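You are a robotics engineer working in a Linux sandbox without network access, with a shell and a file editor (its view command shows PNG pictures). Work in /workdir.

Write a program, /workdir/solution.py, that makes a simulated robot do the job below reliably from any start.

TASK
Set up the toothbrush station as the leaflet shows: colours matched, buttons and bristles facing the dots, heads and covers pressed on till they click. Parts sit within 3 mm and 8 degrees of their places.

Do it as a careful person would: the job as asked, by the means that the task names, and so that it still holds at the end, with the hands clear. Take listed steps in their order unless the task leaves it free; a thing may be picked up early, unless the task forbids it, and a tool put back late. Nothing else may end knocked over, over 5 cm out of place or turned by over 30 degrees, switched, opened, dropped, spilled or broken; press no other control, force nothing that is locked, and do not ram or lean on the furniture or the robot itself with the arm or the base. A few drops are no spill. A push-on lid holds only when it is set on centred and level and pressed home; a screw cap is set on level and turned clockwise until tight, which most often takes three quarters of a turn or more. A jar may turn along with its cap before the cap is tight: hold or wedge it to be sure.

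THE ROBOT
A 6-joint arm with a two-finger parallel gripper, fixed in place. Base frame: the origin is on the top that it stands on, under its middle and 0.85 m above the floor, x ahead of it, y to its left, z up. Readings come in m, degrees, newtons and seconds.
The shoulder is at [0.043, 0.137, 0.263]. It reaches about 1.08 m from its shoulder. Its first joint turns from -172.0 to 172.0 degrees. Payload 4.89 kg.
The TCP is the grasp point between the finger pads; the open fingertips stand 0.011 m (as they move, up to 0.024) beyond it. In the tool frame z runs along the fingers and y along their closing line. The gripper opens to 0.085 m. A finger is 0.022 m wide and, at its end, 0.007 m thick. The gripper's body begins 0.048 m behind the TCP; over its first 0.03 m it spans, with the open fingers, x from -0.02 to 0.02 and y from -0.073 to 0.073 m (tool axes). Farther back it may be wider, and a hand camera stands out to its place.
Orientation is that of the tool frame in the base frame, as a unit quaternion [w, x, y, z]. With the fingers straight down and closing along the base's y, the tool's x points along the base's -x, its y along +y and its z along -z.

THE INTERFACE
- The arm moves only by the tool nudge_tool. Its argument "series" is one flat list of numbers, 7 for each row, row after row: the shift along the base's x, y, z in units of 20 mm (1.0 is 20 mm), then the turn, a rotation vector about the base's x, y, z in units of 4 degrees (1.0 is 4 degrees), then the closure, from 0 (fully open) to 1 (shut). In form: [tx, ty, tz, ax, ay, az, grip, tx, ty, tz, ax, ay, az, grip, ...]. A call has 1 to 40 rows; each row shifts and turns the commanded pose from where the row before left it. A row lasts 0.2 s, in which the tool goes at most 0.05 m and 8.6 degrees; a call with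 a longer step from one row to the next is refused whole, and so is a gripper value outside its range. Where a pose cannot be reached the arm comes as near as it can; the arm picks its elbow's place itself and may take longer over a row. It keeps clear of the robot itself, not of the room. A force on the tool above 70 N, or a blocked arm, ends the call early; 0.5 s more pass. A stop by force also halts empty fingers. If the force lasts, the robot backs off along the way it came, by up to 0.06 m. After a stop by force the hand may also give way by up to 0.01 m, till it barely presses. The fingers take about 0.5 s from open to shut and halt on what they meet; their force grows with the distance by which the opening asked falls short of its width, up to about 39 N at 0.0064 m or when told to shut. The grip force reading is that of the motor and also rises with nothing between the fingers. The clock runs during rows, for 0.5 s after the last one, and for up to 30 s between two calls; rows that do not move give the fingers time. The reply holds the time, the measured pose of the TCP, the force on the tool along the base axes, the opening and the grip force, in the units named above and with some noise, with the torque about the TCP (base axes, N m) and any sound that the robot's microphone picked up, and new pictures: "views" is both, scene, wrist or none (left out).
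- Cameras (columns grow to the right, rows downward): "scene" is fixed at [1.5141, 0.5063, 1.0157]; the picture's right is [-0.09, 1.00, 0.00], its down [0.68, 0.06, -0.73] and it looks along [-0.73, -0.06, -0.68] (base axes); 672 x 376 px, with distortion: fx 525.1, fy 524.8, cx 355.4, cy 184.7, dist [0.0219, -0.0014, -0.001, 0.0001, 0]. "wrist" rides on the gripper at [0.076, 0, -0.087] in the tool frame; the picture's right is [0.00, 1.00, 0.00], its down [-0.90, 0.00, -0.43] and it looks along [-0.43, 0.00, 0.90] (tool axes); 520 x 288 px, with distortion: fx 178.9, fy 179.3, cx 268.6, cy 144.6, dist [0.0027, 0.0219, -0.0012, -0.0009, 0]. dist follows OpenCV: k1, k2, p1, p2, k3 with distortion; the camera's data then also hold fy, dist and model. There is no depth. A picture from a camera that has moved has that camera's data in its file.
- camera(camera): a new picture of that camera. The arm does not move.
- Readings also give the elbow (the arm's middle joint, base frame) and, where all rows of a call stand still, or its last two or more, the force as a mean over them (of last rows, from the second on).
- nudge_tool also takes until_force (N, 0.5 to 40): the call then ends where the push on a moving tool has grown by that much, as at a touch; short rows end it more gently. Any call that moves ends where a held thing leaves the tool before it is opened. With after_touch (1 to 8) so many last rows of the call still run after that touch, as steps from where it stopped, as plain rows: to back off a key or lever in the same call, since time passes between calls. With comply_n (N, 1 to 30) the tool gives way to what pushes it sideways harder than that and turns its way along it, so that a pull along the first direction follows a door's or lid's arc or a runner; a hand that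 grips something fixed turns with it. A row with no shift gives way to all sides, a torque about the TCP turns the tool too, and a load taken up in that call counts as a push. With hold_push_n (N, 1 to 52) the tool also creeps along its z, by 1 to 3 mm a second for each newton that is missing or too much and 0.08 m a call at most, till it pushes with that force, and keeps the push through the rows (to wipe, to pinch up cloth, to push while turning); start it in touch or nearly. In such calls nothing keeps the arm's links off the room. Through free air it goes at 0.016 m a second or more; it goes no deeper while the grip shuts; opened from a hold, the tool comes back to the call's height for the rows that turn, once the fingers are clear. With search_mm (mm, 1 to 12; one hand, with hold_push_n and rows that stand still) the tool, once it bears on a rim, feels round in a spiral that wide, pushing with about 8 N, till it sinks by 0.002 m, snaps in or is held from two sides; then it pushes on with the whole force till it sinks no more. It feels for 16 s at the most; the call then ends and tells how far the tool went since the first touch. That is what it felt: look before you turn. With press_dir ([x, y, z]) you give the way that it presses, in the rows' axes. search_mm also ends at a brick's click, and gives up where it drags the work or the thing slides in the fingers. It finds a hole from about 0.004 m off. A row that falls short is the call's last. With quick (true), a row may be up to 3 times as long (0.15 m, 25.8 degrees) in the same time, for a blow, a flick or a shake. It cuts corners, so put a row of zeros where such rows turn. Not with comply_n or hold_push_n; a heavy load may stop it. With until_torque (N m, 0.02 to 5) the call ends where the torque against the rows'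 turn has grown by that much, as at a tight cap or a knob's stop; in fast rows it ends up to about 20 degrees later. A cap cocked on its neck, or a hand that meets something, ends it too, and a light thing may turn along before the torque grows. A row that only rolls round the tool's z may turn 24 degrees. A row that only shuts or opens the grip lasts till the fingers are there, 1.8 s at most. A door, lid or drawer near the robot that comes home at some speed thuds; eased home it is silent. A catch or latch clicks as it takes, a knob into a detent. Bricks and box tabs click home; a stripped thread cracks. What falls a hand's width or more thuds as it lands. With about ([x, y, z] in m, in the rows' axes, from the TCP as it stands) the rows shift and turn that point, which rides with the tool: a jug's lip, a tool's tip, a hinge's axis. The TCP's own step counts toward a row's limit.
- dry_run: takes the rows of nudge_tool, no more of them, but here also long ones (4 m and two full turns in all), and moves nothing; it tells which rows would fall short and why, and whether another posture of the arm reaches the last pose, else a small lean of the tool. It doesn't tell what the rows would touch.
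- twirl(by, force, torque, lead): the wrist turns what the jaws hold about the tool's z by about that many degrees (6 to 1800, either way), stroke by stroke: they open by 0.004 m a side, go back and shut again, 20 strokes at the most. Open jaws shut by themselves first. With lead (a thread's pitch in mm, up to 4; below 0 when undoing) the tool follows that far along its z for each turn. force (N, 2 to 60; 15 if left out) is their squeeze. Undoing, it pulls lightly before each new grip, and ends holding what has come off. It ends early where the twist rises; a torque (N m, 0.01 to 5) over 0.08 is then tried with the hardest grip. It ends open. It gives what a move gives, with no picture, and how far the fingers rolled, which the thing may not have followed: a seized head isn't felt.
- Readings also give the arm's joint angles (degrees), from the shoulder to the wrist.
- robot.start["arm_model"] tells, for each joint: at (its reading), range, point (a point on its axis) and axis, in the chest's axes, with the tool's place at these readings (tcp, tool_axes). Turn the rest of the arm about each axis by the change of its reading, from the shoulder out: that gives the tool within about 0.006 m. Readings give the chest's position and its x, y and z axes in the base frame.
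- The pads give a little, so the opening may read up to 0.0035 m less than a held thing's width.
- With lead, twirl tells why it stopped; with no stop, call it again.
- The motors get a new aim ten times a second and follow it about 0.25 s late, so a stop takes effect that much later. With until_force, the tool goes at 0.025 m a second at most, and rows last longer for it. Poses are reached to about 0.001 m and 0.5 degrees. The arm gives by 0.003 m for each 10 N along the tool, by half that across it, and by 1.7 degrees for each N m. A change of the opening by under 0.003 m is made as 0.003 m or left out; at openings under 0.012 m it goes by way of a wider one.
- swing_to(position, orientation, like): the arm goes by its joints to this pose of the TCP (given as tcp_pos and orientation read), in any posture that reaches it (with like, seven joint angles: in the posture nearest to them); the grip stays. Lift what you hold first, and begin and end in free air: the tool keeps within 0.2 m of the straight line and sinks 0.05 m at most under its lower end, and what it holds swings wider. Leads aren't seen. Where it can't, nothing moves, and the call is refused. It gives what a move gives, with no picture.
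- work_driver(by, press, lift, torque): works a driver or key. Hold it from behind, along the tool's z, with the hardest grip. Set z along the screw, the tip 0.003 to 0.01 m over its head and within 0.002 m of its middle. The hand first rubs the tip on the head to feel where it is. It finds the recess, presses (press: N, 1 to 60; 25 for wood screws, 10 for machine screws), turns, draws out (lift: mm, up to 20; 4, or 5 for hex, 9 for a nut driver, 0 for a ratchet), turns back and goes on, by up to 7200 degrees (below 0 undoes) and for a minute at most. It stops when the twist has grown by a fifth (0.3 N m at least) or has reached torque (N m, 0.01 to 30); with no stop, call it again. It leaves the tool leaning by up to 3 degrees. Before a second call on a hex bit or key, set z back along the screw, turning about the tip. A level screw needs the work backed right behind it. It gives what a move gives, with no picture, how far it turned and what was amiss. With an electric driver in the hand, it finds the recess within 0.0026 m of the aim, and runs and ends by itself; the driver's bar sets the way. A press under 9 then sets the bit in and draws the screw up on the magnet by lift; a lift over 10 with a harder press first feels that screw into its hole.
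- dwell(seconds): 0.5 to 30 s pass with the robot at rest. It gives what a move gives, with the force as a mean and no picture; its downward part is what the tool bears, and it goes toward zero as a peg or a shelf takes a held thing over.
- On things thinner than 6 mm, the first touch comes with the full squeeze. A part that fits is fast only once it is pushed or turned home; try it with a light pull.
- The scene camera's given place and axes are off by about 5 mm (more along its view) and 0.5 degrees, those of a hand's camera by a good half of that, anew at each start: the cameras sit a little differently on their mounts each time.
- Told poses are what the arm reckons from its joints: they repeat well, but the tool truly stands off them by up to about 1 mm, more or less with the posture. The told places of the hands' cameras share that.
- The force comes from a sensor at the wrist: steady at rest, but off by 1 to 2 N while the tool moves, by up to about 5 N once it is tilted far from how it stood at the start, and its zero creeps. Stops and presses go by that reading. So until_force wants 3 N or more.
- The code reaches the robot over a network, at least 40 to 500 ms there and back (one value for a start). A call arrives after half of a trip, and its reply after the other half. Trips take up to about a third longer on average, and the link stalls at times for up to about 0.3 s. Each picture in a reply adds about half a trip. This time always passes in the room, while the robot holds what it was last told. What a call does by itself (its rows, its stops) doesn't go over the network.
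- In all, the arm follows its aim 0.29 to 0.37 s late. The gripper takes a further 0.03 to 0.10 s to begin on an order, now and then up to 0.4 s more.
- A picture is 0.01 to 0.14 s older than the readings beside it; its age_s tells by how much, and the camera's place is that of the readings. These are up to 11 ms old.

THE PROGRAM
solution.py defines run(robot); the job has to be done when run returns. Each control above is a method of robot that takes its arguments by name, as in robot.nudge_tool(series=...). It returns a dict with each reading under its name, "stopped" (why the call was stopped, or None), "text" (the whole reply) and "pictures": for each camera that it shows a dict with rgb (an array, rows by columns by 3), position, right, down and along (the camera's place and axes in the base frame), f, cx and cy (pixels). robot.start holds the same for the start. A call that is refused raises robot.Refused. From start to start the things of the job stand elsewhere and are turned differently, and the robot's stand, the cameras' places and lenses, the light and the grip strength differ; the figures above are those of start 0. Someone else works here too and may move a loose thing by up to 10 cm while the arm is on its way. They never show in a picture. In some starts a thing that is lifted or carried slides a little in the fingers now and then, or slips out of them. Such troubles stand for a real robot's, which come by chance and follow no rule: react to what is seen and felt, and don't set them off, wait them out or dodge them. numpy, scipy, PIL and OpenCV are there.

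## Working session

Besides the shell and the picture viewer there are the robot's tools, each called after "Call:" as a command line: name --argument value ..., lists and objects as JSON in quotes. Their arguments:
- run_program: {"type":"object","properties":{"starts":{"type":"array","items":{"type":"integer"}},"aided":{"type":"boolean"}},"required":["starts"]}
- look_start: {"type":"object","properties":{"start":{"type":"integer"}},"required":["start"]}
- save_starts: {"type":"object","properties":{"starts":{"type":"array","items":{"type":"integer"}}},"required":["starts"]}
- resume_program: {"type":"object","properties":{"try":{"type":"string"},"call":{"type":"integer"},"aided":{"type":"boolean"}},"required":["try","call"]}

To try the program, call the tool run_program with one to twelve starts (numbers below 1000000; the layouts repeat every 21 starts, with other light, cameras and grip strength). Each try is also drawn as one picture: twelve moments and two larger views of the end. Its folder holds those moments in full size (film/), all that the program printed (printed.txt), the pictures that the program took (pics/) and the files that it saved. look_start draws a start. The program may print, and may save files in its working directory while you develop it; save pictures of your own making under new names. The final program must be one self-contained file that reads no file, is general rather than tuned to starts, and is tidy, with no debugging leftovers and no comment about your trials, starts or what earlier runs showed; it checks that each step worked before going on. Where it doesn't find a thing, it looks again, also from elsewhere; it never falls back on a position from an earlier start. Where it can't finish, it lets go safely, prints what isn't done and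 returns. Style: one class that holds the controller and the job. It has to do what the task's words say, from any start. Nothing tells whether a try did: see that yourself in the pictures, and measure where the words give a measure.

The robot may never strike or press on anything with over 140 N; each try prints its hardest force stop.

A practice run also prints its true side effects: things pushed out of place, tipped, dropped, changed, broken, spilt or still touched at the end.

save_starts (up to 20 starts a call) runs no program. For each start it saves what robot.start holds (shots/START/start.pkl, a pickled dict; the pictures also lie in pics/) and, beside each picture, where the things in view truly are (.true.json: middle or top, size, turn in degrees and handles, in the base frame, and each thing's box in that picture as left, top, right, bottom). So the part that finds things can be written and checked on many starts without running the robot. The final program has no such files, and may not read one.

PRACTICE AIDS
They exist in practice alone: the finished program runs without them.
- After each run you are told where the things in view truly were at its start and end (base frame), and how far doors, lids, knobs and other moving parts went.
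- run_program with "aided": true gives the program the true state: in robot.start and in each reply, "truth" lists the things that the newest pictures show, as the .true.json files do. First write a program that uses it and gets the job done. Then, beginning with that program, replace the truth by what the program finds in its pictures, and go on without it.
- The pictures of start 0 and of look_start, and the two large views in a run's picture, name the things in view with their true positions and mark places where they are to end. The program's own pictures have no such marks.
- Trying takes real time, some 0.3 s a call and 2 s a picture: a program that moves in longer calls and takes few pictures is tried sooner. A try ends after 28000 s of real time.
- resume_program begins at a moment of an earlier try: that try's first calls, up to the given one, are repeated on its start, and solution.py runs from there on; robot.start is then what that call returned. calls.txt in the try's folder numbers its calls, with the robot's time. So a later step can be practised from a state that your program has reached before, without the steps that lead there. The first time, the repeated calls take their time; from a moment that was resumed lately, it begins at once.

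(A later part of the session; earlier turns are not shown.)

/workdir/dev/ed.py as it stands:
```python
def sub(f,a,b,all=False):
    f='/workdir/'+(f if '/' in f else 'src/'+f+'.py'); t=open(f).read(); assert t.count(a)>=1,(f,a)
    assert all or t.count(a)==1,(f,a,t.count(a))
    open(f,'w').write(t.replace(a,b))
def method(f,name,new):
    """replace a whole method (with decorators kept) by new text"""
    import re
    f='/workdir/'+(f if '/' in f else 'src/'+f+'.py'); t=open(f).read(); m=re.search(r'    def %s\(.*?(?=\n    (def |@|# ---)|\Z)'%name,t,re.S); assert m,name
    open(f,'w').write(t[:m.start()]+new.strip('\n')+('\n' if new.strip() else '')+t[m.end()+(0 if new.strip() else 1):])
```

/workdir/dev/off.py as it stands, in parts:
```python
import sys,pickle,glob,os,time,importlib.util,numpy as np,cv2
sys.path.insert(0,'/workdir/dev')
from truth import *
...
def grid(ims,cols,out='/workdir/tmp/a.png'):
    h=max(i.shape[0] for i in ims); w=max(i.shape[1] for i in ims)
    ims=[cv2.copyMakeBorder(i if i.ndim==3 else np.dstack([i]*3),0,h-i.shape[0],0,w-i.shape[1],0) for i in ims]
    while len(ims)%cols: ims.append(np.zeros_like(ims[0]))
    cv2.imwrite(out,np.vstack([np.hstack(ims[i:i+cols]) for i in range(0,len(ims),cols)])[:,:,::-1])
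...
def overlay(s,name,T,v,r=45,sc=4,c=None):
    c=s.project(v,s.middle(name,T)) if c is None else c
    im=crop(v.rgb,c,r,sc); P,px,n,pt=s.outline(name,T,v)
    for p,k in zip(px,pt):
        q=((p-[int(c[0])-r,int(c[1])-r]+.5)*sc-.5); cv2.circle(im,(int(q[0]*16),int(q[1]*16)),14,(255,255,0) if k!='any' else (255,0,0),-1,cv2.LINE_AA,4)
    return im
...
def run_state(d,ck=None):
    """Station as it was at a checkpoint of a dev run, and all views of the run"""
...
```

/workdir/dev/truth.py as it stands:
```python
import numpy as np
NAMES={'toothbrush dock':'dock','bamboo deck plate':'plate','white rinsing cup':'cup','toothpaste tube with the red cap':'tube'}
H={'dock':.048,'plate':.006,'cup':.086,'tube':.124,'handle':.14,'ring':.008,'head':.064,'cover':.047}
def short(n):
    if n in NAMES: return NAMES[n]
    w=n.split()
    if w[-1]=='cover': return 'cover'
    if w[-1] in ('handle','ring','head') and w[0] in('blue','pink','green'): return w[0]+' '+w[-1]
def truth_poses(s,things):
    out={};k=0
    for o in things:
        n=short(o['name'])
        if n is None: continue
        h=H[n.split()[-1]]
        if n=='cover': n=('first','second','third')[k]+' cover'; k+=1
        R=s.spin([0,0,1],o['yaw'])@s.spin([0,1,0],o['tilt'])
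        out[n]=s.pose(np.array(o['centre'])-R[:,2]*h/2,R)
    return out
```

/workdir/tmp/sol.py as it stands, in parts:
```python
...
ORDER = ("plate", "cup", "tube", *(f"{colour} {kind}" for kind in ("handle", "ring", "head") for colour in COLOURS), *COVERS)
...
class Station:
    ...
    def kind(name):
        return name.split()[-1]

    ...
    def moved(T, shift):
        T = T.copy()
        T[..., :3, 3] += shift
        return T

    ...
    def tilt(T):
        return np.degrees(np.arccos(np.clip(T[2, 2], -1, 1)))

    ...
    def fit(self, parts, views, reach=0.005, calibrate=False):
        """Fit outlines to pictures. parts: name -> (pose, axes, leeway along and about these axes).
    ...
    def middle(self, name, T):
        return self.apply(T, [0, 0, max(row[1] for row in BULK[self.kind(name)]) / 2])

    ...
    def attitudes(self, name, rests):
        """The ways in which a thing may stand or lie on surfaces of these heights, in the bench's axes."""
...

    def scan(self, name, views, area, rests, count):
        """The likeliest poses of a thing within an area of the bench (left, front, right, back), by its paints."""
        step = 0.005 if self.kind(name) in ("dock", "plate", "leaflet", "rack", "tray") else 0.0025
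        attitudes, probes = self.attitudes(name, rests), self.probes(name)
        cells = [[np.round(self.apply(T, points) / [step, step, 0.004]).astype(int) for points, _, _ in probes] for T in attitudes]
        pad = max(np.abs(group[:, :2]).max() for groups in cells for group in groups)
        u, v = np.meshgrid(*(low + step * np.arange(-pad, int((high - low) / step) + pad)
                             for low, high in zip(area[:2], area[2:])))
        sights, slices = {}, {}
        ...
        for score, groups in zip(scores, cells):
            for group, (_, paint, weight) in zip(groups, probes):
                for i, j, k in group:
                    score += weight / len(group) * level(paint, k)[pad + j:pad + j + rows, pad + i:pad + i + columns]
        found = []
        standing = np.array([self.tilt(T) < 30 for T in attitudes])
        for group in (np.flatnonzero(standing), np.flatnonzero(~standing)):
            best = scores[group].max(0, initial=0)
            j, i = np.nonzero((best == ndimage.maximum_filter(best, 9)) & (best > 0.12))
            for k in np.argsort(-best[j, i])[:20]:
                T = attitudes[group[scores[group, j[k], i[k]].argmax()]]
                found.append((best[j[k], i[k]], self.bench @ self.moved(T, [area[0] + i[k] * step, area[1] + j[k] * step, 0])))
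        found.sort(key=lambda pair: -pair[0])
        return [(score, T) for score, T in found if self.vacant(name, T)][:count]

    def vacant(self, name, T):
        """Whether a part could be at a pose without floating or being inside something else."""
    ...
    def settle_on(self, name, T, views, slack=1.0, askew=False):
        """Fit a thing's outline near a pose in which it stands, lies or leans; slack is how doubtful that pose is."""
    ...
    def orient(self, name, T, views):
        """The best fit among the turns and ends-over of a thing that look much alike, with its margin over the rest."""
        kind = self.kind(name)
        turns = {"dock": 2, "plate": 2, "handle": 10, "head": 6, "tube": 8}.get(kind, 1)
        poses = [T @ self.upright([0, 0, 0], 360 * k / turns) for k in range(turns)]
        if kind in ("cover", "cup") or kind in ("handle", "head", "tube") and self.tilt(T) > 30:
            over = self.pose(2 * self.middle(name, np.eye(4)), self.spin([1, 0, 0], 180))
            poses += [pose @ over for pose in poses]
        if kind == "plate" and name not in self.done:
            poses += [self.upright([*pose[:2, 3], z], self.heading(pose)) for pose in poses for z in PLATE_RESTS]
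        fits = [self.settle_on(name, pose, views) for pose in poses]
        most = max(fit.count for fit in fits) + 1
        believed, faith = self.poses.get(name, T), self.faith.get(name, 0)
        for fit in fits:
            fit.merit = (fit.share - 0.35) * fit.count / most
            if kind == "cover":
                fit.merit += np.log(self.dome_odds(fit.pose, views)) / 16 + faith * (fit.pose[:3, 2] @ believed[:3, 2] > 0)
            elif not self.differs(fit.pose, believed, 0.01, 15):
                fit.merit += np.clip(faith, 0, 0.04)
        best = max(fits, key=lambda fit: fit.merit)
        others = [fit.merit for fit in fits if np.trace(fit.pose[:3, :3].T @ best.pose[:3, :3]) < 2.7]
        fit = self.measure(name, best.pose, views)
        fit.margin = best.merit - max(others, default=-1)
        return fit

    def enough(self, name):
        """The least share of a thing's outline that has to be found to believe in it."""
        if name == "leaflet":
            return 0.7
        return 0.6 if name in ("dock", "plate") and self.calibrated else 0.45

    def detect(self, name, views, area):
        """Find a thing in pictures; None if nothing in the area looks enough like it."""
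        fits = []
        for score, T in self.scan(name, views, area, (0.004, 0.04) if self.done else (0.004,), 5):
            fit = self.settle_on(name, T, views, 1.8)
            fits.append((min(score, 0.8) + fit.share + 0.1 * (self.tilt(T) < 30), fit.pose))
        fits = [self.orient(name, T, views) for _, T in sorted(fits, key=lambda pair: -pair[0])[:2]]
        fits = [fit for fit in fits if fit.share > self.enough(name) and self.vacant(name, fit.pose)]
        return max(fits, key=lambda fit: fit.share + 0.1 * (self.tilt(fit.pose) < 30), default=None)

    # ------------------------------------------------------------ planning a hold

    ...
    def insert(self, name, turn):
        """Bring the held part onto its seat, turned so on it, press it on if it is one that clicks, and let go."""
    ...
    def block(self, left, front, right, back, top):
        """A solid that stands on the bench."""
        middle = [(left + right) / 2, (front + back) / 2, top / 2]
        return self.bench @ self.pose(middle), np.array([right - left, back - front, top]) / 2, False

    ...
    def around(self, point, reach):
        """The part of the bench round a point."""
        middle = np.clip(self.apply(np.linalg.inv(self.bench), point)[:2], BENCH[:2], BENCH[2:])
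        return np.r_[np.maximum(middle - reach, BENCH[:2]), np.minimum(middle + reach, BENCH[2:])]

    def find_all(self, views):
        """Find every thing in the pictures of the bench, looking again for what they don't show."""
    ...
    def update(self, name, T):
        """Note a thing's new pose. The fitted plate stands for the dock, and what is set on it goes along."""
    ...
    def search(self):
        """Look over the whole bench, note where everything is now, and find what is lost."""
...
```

```bash
cd /workdir && python - <<'E'
import glob,re,numpy as np
for d in sorted(glob.glob('/workdir/runs/02[145]_*')):
    for l in open(d+'/dev.log'):
        m=re.search(r'found (.*?) err\[(.*?)\]',l)
        if m and np.linalg.norm(np.array(m.group(2).split(),float))>6: print(d[-12:],l.strip())
print()
for d in sorted(glob.glob('/workdir/runs/02[145]_*')+glob.glob('/workdir/runs/01[79]_*')):
    ck='';n=0
    for l in open(d+'/dev.log'):
        if '== ck' in l: ck=l.strip()
        if 'SETBACK' in l: n+=1
        m=re.search(r'MOVED (.*?) \[(.*?)\] -> \[(.*?)\]',l)
        if m and n==0:
            a,b=(np.array(m.group(k).split(),float) for k in (2,3))
            if np.linalg.norm(a-b)>15: print(d[-12:],ck[:45],'|',l.strip()[:90], round(np.linalg.norm(a-b)))
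E
```

```text
/021_start35 [23 86s]   found green ring err[-96.3 123.6  -0.1] t0/0
/021_start38 [23 80s]   found blue ring err[-153.3   39.1    6. ] t91/0
/024_start56 [25 79s]   found cup err[-835.6 -220.3  -22.7] t86/0
/024_start60 [59 157s]   found blue head err[65.8 78.1  0.1] y29 t1/0
/024_start60 [59 157s]   found third cover err[ 6.8  7.8 -4.2] t86/90
025_start103 [25 88s]   found tube err[-12.6 -48.7 -47.1] y83 t92/0

/019_start12  | [17 62s] !!! MOVED dock [685.   3.  24.] -> [634. -21.  24.] -110.0 0 56
/019_start18  | [17 75s] !!! MOVED dock [687. -41.  24.] -> [711. -22.  24.] -154.0 0 31
/019_start19 [89 220s] == ck install tube | [94 235s] !!! MOVED tube [1091.  -55.   68.] -> [1064.  -94.   20.] 148.0 90 67
/019_start20 [309 658s] == ck install blue head | [323 699s] !!! MOVED pink head [409. -33.  38.] -> [394. -36.  38.] 21.0 0 15
/019_start20 [309 658s] == ck install blue head | [323 699s] !!! MOVED green head [479. -31.  38.] -> [464. -37.  38.] 2.0 0 16
/021_start32  | [17 71s] !!! MOVED dock [681. -22.  24.] -> [674. -81.  24.] 21.0 0 59
/021_start38 [60 145s] == ck install cup | [62 151s] !!! MOVED cup [730. 756.  49.] -> [738. 690.  49.] 47.0 0 66
/021_start46 [53 138s] == ck install cup | [55 144s] !!! MOVED cup [ 822. -713.   49.] -> [ 764. -661.   49.] -46.0 0 78
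/024_start62 [56 137s] == ck install cup | [58 142s] !!! MOVED cup [1085.   16.   49.] -> [1058.    3.   49.] 2.0 0 30
/024_start67 [56 136s] == ck install cup | [58 142s] !!! MOVED cup [ 822. -713.   49.] -> [ 771. -702.   49.] -45.0 0 52
/025_start84 [459 1014s] == ck install first cover | [467 1032s] !!! MOVED cover2 [663. 702.  30.] -> [737. 736.  19.] 117.0 90 82
/025_start89 [55 144s] == ck install cup | [57 150s] !!! MOVED cup [ 786. -748.   49.] -> [ 723. -757.   49.] -43.0 0 64
/025_start90 [126 316s] == ck stand_up second cover | [128 322s] !!! MOVED cover2 [948. 103.  13.] -> [1017.  173.   12.] -180.0 90 98
```

```bash
cd /workdir && awk '/== ck install first cover/{f=1} f' runs/025_start84/dev.log | cut -c1-150 | head -16; grep -E "^(46[0-9]|47[0-1])\b" runs/025_start84/calls.log | cut -c1-160; for r in 86 94 101 89 81; do grep -B3 -A1 "MOVED cover" runs/025_start$r/dev.log | head -5 | cut -c1-130; echo; done
```

```text
[459 1014s] == ck install first cover
[465 1026s] examine blue handle 2 share 0.75 n241 err[-0.8 -0.4 -0.9] y0 t0/0
[467 1032s] !!! MOVED cover2 [663. 702.  30.] -> [737. 736.  19.] 117.0 90
[469 1037s] locate first cover 2 share 0.00 n112 margin 0.00 err[29.9 37.2 -0.5] t1/0
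[469 1037s] search {'first cover'}
[478 1059s] detect first cover (np.float64(0.81), 203, 'err[ 0.1 -2.7 -2. ] t86/90')
[482 1074s] locate first cover 2 share 0.91 n135 margin 0.38 err[-0.8 -0.1 -0.5] t89/90
[482 1074s] take first cover -3.0 0.032 (0.014, 115, False)
[485 1090s] examine first cover 3 share 0.92 n206 err[-0.8 -0.  -0.5] t90/90
[492 1104s] load first cover kept err[-1.4 -0.6 -0.4] t90/90 | fit err[-1.4 -0.1 -0.4] t91/90 share 0.81 n68
[492 1104s]   gap 0.0252 38.3
[494 1108s] load first cover kept err[-0.6  0.4 -0.5] t89/90 | fit err[-0.5  0.1 -0.5] t89/90 share 0.96 n68
[505 1135s] examine blue handle 2 share 0.81 n220 err[-0.6 -1.2 -0.9] y0 t0/0
[509 1150s] locate first cover 2 share 0.92 n131 margin 0.32 err[-0.6  0.2 -1.3] t90/90
[509 1150s] take first cover 5.0 0.032 (0.014, 45, True)
[513 1170s] examine first cover 3 share 0.82 n201 err[-0.7  0.1 -1.3] t90/90
460 1015.4 4  [0.5567, 0.4812, 0.2385] F [0.1, 0.3, -0.5] [0.04, 0.19, -0.26] g 0.0279 0.0  
461 1017.0 2  [0.5567, 0.4808, 0.2392] F [0.1, 0.7, -0.2] [0.15, 0.53, -0.29] g 0.0847 0.1  
462 1021.7 18  [0.4946, 0.3456, 0.1659] F [0.4, 1.1, -0.1] [0.34, 1.22, -0.22] g 0.0847 0.0  
463 cam
464 1025.6 14  [0.5401, 0.3667, 0.1537] F [0.3, 1.8, -0.3] [0.2, 1.69, -0.07] g 0.0847 0.1  
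465 cam
466 1032.1 25  [0.6269, 0.7104, 0.0829] F [0.7, -0.5, -0.2] [0.76, -0.46, -0.3] g 0.0847 0.0  
467 cam
468 1037.3 20  [0.6674, 0.6907, 0.092] F [0.1, 1.1, -0.1] [-0.03, 1.14, -0.17] g 0.0847 0.1  
469 cam
470 1040.5 9  [0.6672, 0.6913, 0.2518] F [-0.2, 1.3, -0.6] [-0.13, 1.21, -0.36] g 0.0847 0.0  
471 1043.3 10  [0.7329, 0.5766, 0.2264] F [-0.3, 0.9, 0.1] [-0.17, 0.74, -0.03] g 0.0847 0.0  
[29 98s] locate plate 2 share 0.91 n341 margin 0.44 err[-0.9  1.3  0.3] y0 t0/0
[29 98s] take plate 5.5 0.006 (0.014, 'cup', 90)
[32 108s] examine plate 3 share 0.95 n500 err[-0.9  1.2  0.3] y0 t0/0
[39 122s] !!! MOVED cover1 [1017.   47.   19.] -> [1019.   53.   19.] 81.0 90
[39 122s] load plate kept err[ 0.1  1.2 -0.3] y0 t0/0 | fit err[ 0.6  1.4 -0.1] y0 t1/0 share 0.78 n135

[29 94s] locate plate 2 share 0.97 n335 margin 0.42 err[-0.6  0.  -0. ] y-0 t0/0
[29 94s] take plate 5.5 0.006 (0.014, 'cup', -90)
[32 99s] examine plate 3 share 0.95 n435 err[-0.6  0.2 -0.1] y-0 t0/0
[39 113s] !!! MOVED cover1 [922.  38.  19.] -> [922.  44.  19.] 82.0 90
[39 113s] load plate kept err[ 0.2  0.2 -0.2] y-0 t0/0 | fit err[-0.1  1.  -0.1] y-0 t0/0 share 0.94 n72

[29 103s] locate plate 2 share 1.00 n339 margin 0.49 err[-0.6 -0.4  0.1] y0 t0/0
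[29 103s] take plate 5.5 0.006 (0.014, 'cup', -90)
[32 109s] examine plate 3 share 0.99 n438 err[-0.7 -0.3  0.1] y0 t0/0
[39 123s] !!! MOVED cover1 [670. 712.  19.] -> [664. 715.  19.] 154.0 90
[39 123s] load plate kept err[ 0.4 -0.8  0.1] y-1 t0/0 | fit err[-0.5 -0.5  0.4] y-0 t0/0 share 0.95 n74

[29 94s] locate plate 2 share 0.96 n339 margin 0.44 err[ 1.  -0.6 -0. ] y-0 t0/0
[29 94s] take plate 5.5 0.006 (0.014, 'cup', -90)
[32 99s] examine plate 3 share 0.94 n434 err[ 1.1 -0.5 -0. ] y0 t0/0
[39 113s] !!! MOVED cover1 [ 744. -694.   19.] -> [ 739. -691.   19.] 146.0 90
[39 113s] load plate kept err[ 0.1 -0.4 -0.2] y0 t0/0 | fit err[ 1.1 -0.1 -0.1] y-0 t0/0 share 0.97 n72

[29 101s] locate plate 2 share 0.91 n333 margin 0.43 err[ 0.3 -0.4  0.1] y0 t0/0
[29 101s] take plate 5.5 0.006 (0.014, 'cup', 90)
[32 111s] examine plate 3 share 0.93 n504 err[ 0.4 -0.6  0.1] y0 t0/0
[38 123s] !!! MOVED cover2 [986.  48.  19.] -> [986.  42.  19.] -95.0 90
[38 123s] load plate kept err[ 0.7 -0.7  0.5] y0 t0/0 | fit err[ 1.1 -0.6  0.5] y0 t1/0 share 0.79 n140
```

```bash
cd /workdir && cat > tmp/t63.py <<'E'
import sys; sys.path.insert(0,'/workdir/dev')
from off import *
ims=[]
for d,name in (('021_start35','green ring'),('021_start38','blue ring'),('024_start56','cup'),('024_start60','blue head'),('025_start103','tube')):
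    s,V=run_state('runs/'+d); n0=int(sorted(glob.glob(f'runs/{d}/ck_*'),key=lambda f:int(f.split('_')[-1][:-4]))[0].split('_')[-1][:-4])
    V=[v for v in V if v.n<=n0]; vs=[v for v in V if v.tool[2,3]>.2 and v.n<(14 if n0<30 else 50)][-6:]
    G=truth_poses(s,V[0].truth+sum((v.truth for v in V[1:6]),[]))[name]; B=s.poses.pop(name); s.calibrated=False
    for k in sol.ORDER[sol.ORDER.index(name):]: s.poses.pop(k,None)
    print(d,name,[v.n for v in vs],'true',G[:3,3],'believed',B[:3,3])
    rack=s.poses['rack'][:3,3] if 'rack' in s.poses else G[:3,3]
    for area in ([s.around(rack,.1)] if s.kind(name) in('ring','head') else [])+[sol.BENCH]:
        for sc,T in s.scan(name,vs,area,(0.004,),7):
            f=s.settle_on(name,T,vs,1.8); o=s.orient(name,f.pose,vs)
            print(f'   score {sc:.2f} share {f.share:.2f}/{o.share:.2f} n{o.count} tilt {s.tilt(o.pose):.0f} off {np.linalg.norm(s.middle(name,o.pose)-s.middle(name,G))*1000:.0f}',s.vacant(name,o.pose))
        print('   --')
    f=s.settle_on(name,G,vs); print('   at truth',round(f.share,2),f.count)
    ims+=[overlay(s,name,G,v,30,4) for v in vs]+[np.zeros((240,240,3),np.uint8)]*(6-len(vs))
grid(ims,6)
E
OMP_NUM_THREADS=1 python tmp/t63.py
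```

```text
Traceback (most recent call last):
  File "/workdir/tmp/t63.py", line 7, in <module>
    G=truth_poses(s,V[0].truth+sum((v.truth for v in V[1:6]),[]))[name]; B=s.poses.pop(name); s.calibrated=False
      ~~~~~~~~~~~^^^^^^^^^^^^^^^^^^^^^^^^^^^^^^^^^^^^^^^^^^^^^^^^
  File "/workdir/dev/truth.py", line 15, in truth_poses
    if n=='cover': n=('first','second','third')[k]+' cover'; k+=1
                     ~~~~~~~~~~~~~~~~~~~~~~~~~~^^^
IndexError: tuple index out of range
```

View /workdir/tmp/a.png

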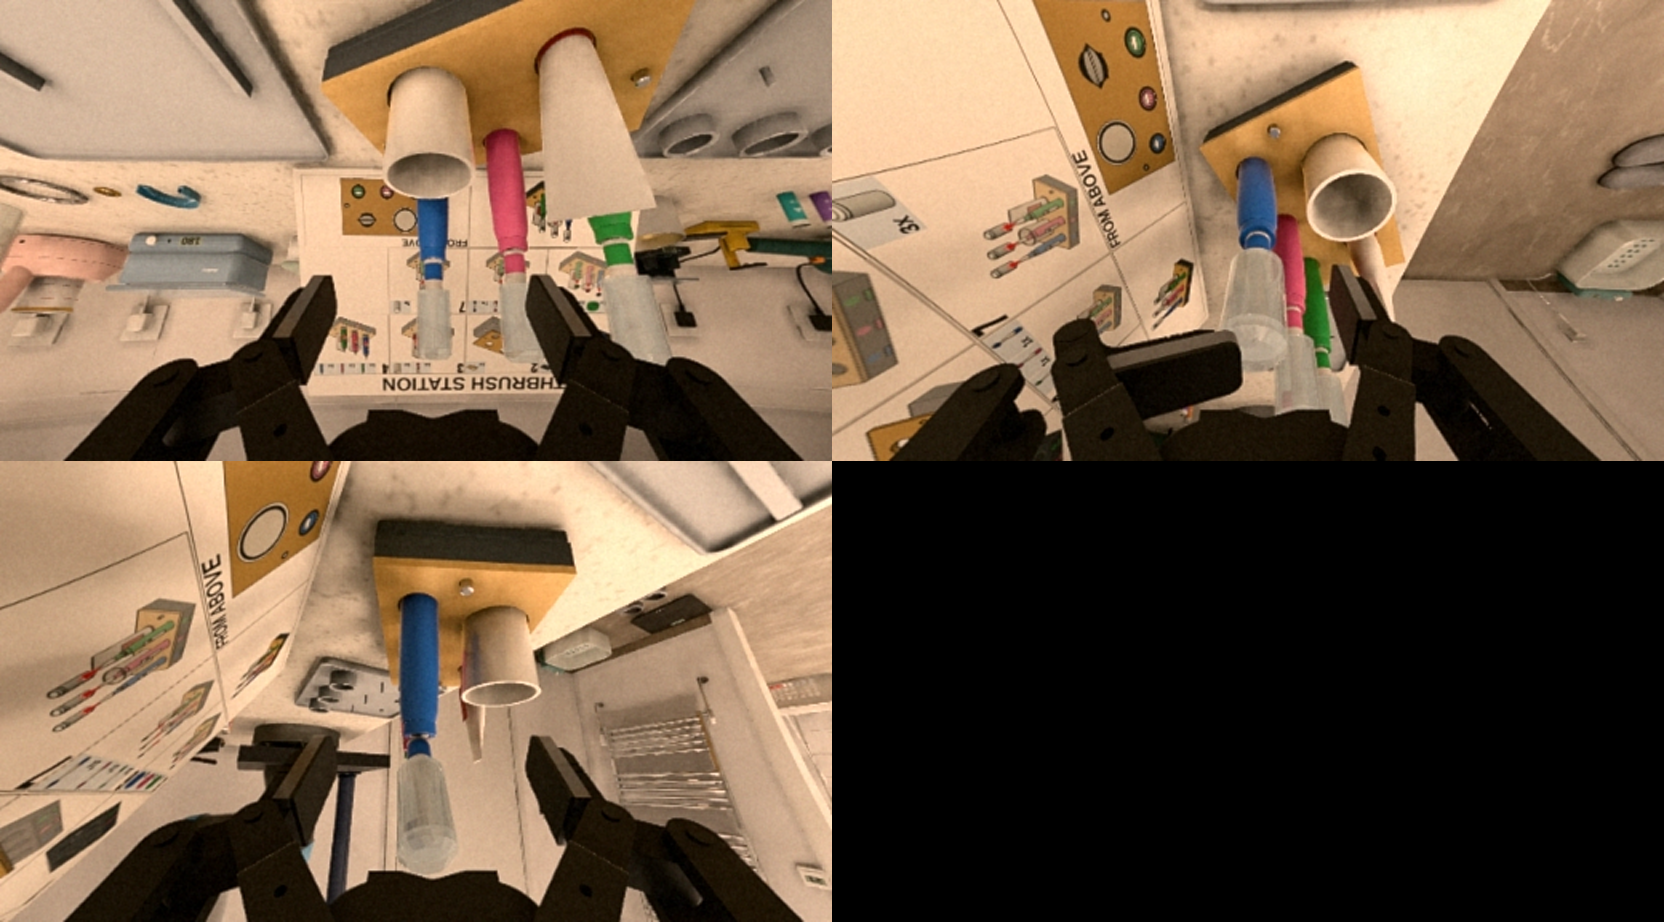

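```bash
cd /workdir && sed -i "s/G=truth_poses(s,V\[0\].truth+sum((v.truth for v in V\[1:6\]),\[\]))\[name\]/G=[p[name] for p in (truth_poses(s,v.truth) for v in V) if name in p][0]/" tmp/t63.py && OMP_NUM_THREADS=1 python tmp/t63.py
```

```text
021_start35 green ring [3, 5, 7, 9, 11] true [ 0.421 -0.098  0.006] believed [0.3247 0.0256 0.0059]
   score 0.95 share 0.65/0.66 n240 tilt 0 off 1 True
   score 0.62 share 0.34/0.34 n228 tilt 89 off 12 True
   score 0.24 share 0.78/0.58 n24 tilt 89 off 161 True
   score 0.20 share 0.71/0.70 n27 tilt 0 off 154 False
   score 0.19 share 0.12/0.13 n320 tilt 0 off 107 True
   score 0.19 share 0.32/0.28 n269 tilt 93 off 90 True
   score 0.18 share 0.21/0.22 n308 tilt 88 off 106 True
   --
   score 0.93 share 0.66/0.65 n240 tilt 0 off 1 True
   score 0.66 share 0.35/0.34 n228 tilt 88 off 12 True
   score 0.25 share 0.00/0.00 n10 tilt 89 off 153 False
   score 0.20 share 0.12/0.12 n320 tilt 0 off 107 True
   score 0.18 share 0.22/0.17 n240 tilt 90 off 105 True
   score 0.17 share 0.16/0.15 n240 tilt 90 off 205 True
   score 0.16 share 0.30/0.51 n47 tilt 90 off 167 True
   --
   at truth 0.65 240
021_start38 blue ring [3, 5, 7, 9, 11] true [0.397 0.241 0.006] believed [0.2474 0.2816 0.0161]
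   score 0.94 share 0.90/0.89 n240 tilt 0 off 1 True
   score 0.54 share 0.33/0.39 n216 tilt 79 off 7 True
   score 0.28 share 0.23/0.25 n229 tilt 87 off 161 True
   score 0.26 share 0.18/0.19 n232 tilt 91 off 157 True
   score 0.26 share 0.50/0.64 n42 tilt 87 off 158 True
   score 0.24 share 0.22/0.25 n232 tilt 90 off 144 True
   score 0.22 share 0.22/0.21 n240 tilt 0 off 155 True
   --
   score 0.94 share 0.90/0.89 n240 tilt 0 off 1 True
   score 0.51 share 0.34/0.40 n218 tilt 81 off 7 True
   score 0.31 share 0.38/0.37 n306 tilt 0 off 650 True
   score 0.31 share 0.34/0.27 n226 tilt 87 off 635 True
   score 0.28 share 0.24/0.23 n234 tilt 85 off 634 True
   score 0.26 share 0.30/0.30 n240 tilt 0 off 661 True
   score 0.26 share 0.26/0.18 n227 tilt 89 off 654 True
   --
   at truth 0.9 240Traceback (most recent call last):
  File "/workdir/tmp/t63.py", line 17, in <module>
    ims+=[overlay(s,name,G,v,30,4) for v in vs]+[np.zeros((240,240,3),np.uint8)]*(6-len(vs))
          ~~~~~~~^^^^^^^^^^^^^^^^^
  File "/workdir/dev/off.py", line 26, in overlay
    im=crop(v.rgb,c,r,sc); P,px,n,pt=s.outline(name,T,v)
  File "/workdir/dev/off.py", line 23, in crop
    return cv2.resize(im[y-r:y+r,x-r:x+r],None,fx=sc,fy=sc,interpolation=cv2.INTER_CUBIC)
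           ~~~~~~~~~~^^^^^^^^^^^^^^^^^^^^^^^^^^^^^^^^^^^^^^^^^^^^^^^^^^^^^^^^^^^^^^^^^^^^
cv2.error: OpenCV(4.12.0) /io/opencv/modules/imgproc/src/resize.cpp:4208: error: (-215:Assertion failed) !ssize.empty() in function 'resize'
```

```bash
cd /workdir && sed -i "/ims+=/d; /^grid/d; s/(('021_start35','green ring'),('021_start38','blue ring'),/(/" tmp/t63.py && OMP_NUM_THREADS=1 python tmp/t63.py
```

```text
024_start56 cup [3, 5, 7, 9, 11, 13] true [1.085 0.027 0.006] believed [ 0.2923 -0.1916  0.0235]
   score 1.27 share 0.68/0.68 n592 tilt 0 off 2 True
   score 0.68 share 0.33/0.31 n128 tilt 93 off 512 True
   score 0.68 share 0.27/0.28 n354 tilt 91 off 507 True
   score 0.65 share 0.25/0.30 n354 tilt 89 off 494 True
   score 0.63 share 0.31/0.31 n292 tilt 83 off 158 True
   score 0.62 share 0.40/0.40 n355 tilt 89 off 756 True
   score 0.61 share 0.31/0.38 n149 tilt 94 off 571 True
   --
   at truth 0.68 591
024_start60 blue head [13, 17, 36, 38, 40, 42] true [ 0.351 -0.042  0.006] believed [0.4166 0.0356 0.0061]
   score 1.02 share 0.60/0.68 n335 tilt 0 off 1 True
   score 0.68 share 0.37/0.35 n314 tilt 1 off 97 True
   score 0.61 share 0.41/0.41 n493 tilt 95 off 142 True
   score 0.58 share 0.33/0.37 n488 tilt 0 off 153 True
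   score 0.57 share 0.40/0.49 n409 tilt 98 off 175 True
   score 0.56 share 0.44/0.45 n520 tilt 93 off 129 True
   score 0.56 share 0.41/0.52 n398 tilt 94 off 175 True
   --
   score 0.98 share 0.59/0.69 n334 tilt 0 off 1 True
   score 0.77 share 0.43/0.56 n630 tilt 95 off 759 True
   score 0.75 share 0.55/0.57 n628 tilt 96 off 758 True
   score 0.68 share 0.37/0.46 n200 tilt 0 off 92 False
   score 0.62 share 0.41/0.41 n494 tilt 94 off 142 True
   score 0.60 share 0.35/0.37 n685 tilt 94 off 723 True
   score 0.59 share 0.32/0.49 n495 tilt 100 off 784 True
   --
   at truth 0.69 335
025_start103 tube [3, 5, 7, 9, 11, 13] true [ 1.087 -0.062  0.006] believed [ 1.0769 -0.1726  0.0233]
   score 1.19 share 0.48/0.53 n479 tilt 88 off 53 True
   score 1.18 share 0.47/0.52 n477 tilt 84 off 54 True
   score 1.14 share 0.37/0.44 n472 tilt 0 off 25 True
   score 1.03 share 0.45/0.46 n356 tilt 92 off 61 True
   score 1.02 share 0.47/0.62 n412 tilt 92 off 69 True
   score 0.61 share 0.39/0.45 n168 tilt 91 off 587 True
   score 0.56 share 0.31/0.40 n579 tilt 0 off 543 True
   --
   at truth 0.73 463
```

```bash
cd /workdir && python - <<'E'
import sys; sys.path.insert(0,'dev')
from ed import *
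method('35_find','detect','''
    def detect(self, name, views, area):
        """Find a thing in pictures; None if nothing in the area looks enough like it."""
        sure = lambda fit: fit.share * min(1, fit.count / 80)
        worth = lambda pair: min(pair[0], 0.8) + sure(pair[1]) + 0.1 * (self.tilt(pair[1].pose) < 30)
        rests = (0.004, 0.04) if self.done else (0.004,)
        fits = [(score, self.settle_on(name, T, views, 1.8)) for score, T in self.scan(name, views, area, rests)]
        fits = [(score, self.orient(name, fit.pose, views)) for score, fit in sorted(fits, key=worth)[-3:]]
        fits = [(score, fit) for score, fit in fits if sure(fit) > self.enough(name) and self.vacant(name, fit.pose)]
        return max(fits, key=worth)[1] if fits else None
''')
sub('35_find','def scan(self, name, views, area, rests, count):','def scan(self, name, views, area, rests):')
sub('35_find','''            j, i = np.nonzero((best == ndimage.maximum_filter(best, 9)) & (best > 0.12))
            for k in np.argsort(-best[j, i])[:20]:
                T = attitudes[group[scores[group, j[k], i[k]].argmax()]]
                found.append((best[j[k], i[k]], self.bench @ self.moved(T, [area[0] + i[k] * step, area[1] + j[k] * step, 0])))
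        found.sort(key=lambda pair: -pair[0])
        return [(score, T) for score, T in found if self.vacant(name, T)][:count]
''','''            peaks = np.argwhere((best == ndimage.maximum_filter(best, 7)) & (best > 0.12))
            places = []
            for j, i in sorted(peaks, key=lambda peak: -best[tuple(peak)])[:20]:
                T = self.moved(attitudes[group[scores[group, j, i].argmax()]], [area[0] + i * step, area[1] + j * step, 0])
                places.append((best[j, i], self.bench @ T))
            found += [(score, T) for score, T in places if self.vacant(name, T)][:4]
        return [(score, T) for score, T in found if score > 0.4 * max(pair[0] for pair in found)]
''')
E
cat > tmp/t64.py <<'E'
import sys; sys.path.insert(0,'/workdir/dev')
from off import *
ds=sorted(glob.glob('runs/02[145]_*')); k=int(sys.argv[1]); ds=ds[k::2] if len(sys.argv)<3 else [d for d in ds if d.split('start')[-1] in sys.argv[2:]]
for d in ds:
    s,V=run_state(d); n0=int(sorted(glob.glob(f'{d}/ck_*'),key=lambda f:int(f.split('_')[-1][:-4]))[0].split('_')[-1][:-4])
    vs=[v for v in V if v.n<=min(n0,14) and v.tool[2,3]>.2][:6]; G={}; C=[]
    for v in vs:
        P=truth_poses(s,v.truth); G.update({k:T for k,T in P.items() if 'cover' not in k})
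        C+=[np.array(o['centre']) for o in v.truth if 'cover' in o['name']]
    s.poses={}; s.calibrated=False; s.mount=np.eye(4); s.faith={}; s.fixtures['clutter']=[s.block(*e) for e in sol.CLUTTER]+[s.block(*sol.BENCH,.15)]
    again=[]; s.overview=lambda seen=():again.append(1) or []
    t=time.process_time(); out=[]
    try: s.find_all(vs)
    except sol.Setback as e: out.append(str(e))
    for n,T in s.poses.items():
        if n in('rack','tray'): continue
        e=min(np.linalg.norm(s.middle(n,T)-c) for c in C) if 'cover' in n else np.linalg.norm(s.middle(n,T)-s.middle(n,G[n]))
        if e>.007 and n!='dock': out.append(f'{n} {e*1000:.0f}mm')
    print(d[-12:],len(vs),f'{time.process_time()-t:.0f}s','rack' in s.poses,'tray' in s.poses,out,flush=True)
E
(OMP_NUM_THREADS=1 python tmp/t64.py 0 > tmp/o0.txt 2>&1 & OMP_NUM_THREADS=1 python tmp/t64.py 1 > tmp/o1.txt 2>&1; wait); cat tmp/o0.txt tmp/o1.txt
```

```text
Still running in the background as job /tmp/bash_jobs.1000/1420e0234dcc (pid 10435).
```

```bash
cd /workdir; ls /tmp/bash_jobs.1000/1420e0234dcc; cat /tmp/bash_jobs.1000/1420e0234dcc/rc; echo; cat tmp/o0.txt | cut -c1-220; echo; cat tmp/o1.txt | cut -c1-220; wc -l src/*
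```

```text
pid
stderr
stdout
waiter

/021_start22 5 40s True True ['plate 16mm', 'cup 11mm', 'tube 10mm', 'first cover 7mm', 'second cover 12mm', 'third cover 14mm']
/021_start32 5 44s True True []
/021_start36 5 41s True True []
/021_start38 5 41s True True []
/021_start40 5 41s True True []
/021_start46 5 42s True True []
/024_start43 6 50s True True []
/024_start47 6 53s True True []
/024_start53 6 53s True True []
/024_start56 6 47s True True []
/024_start60 6 51s True True ['plate 17mm', 'third cover 11mm']
/024_start67 6 52s True True []

/021_start26 5 40s True True []
/021_start35 5 44s True True []
/021_start37 6 49s True True []
/021_start39 5 43s True True []
/021_start41 4 34s True True []
/021_start49 5 44s True True []
/024_start45 6 53s True True []
/024_start51 6 51s True True []
/024_start54 6 53s True True []
/024_start57 6 48s True True []
/024_start62 6 51s True True []
/024_start70 6 53s True True []
  124 src/00_head.py
  339 src/10_arm.py
   40 src/20_look.py
  294 src/30_vision.py
  204 src/35_find.py
  341 src/40_hands.py
  215 src/50_see.py
  135 src/60_job.py
 1692 totalcat: /tmp/bash_jobs.1000/1420e0234dcc/rc: No such file or directory
```

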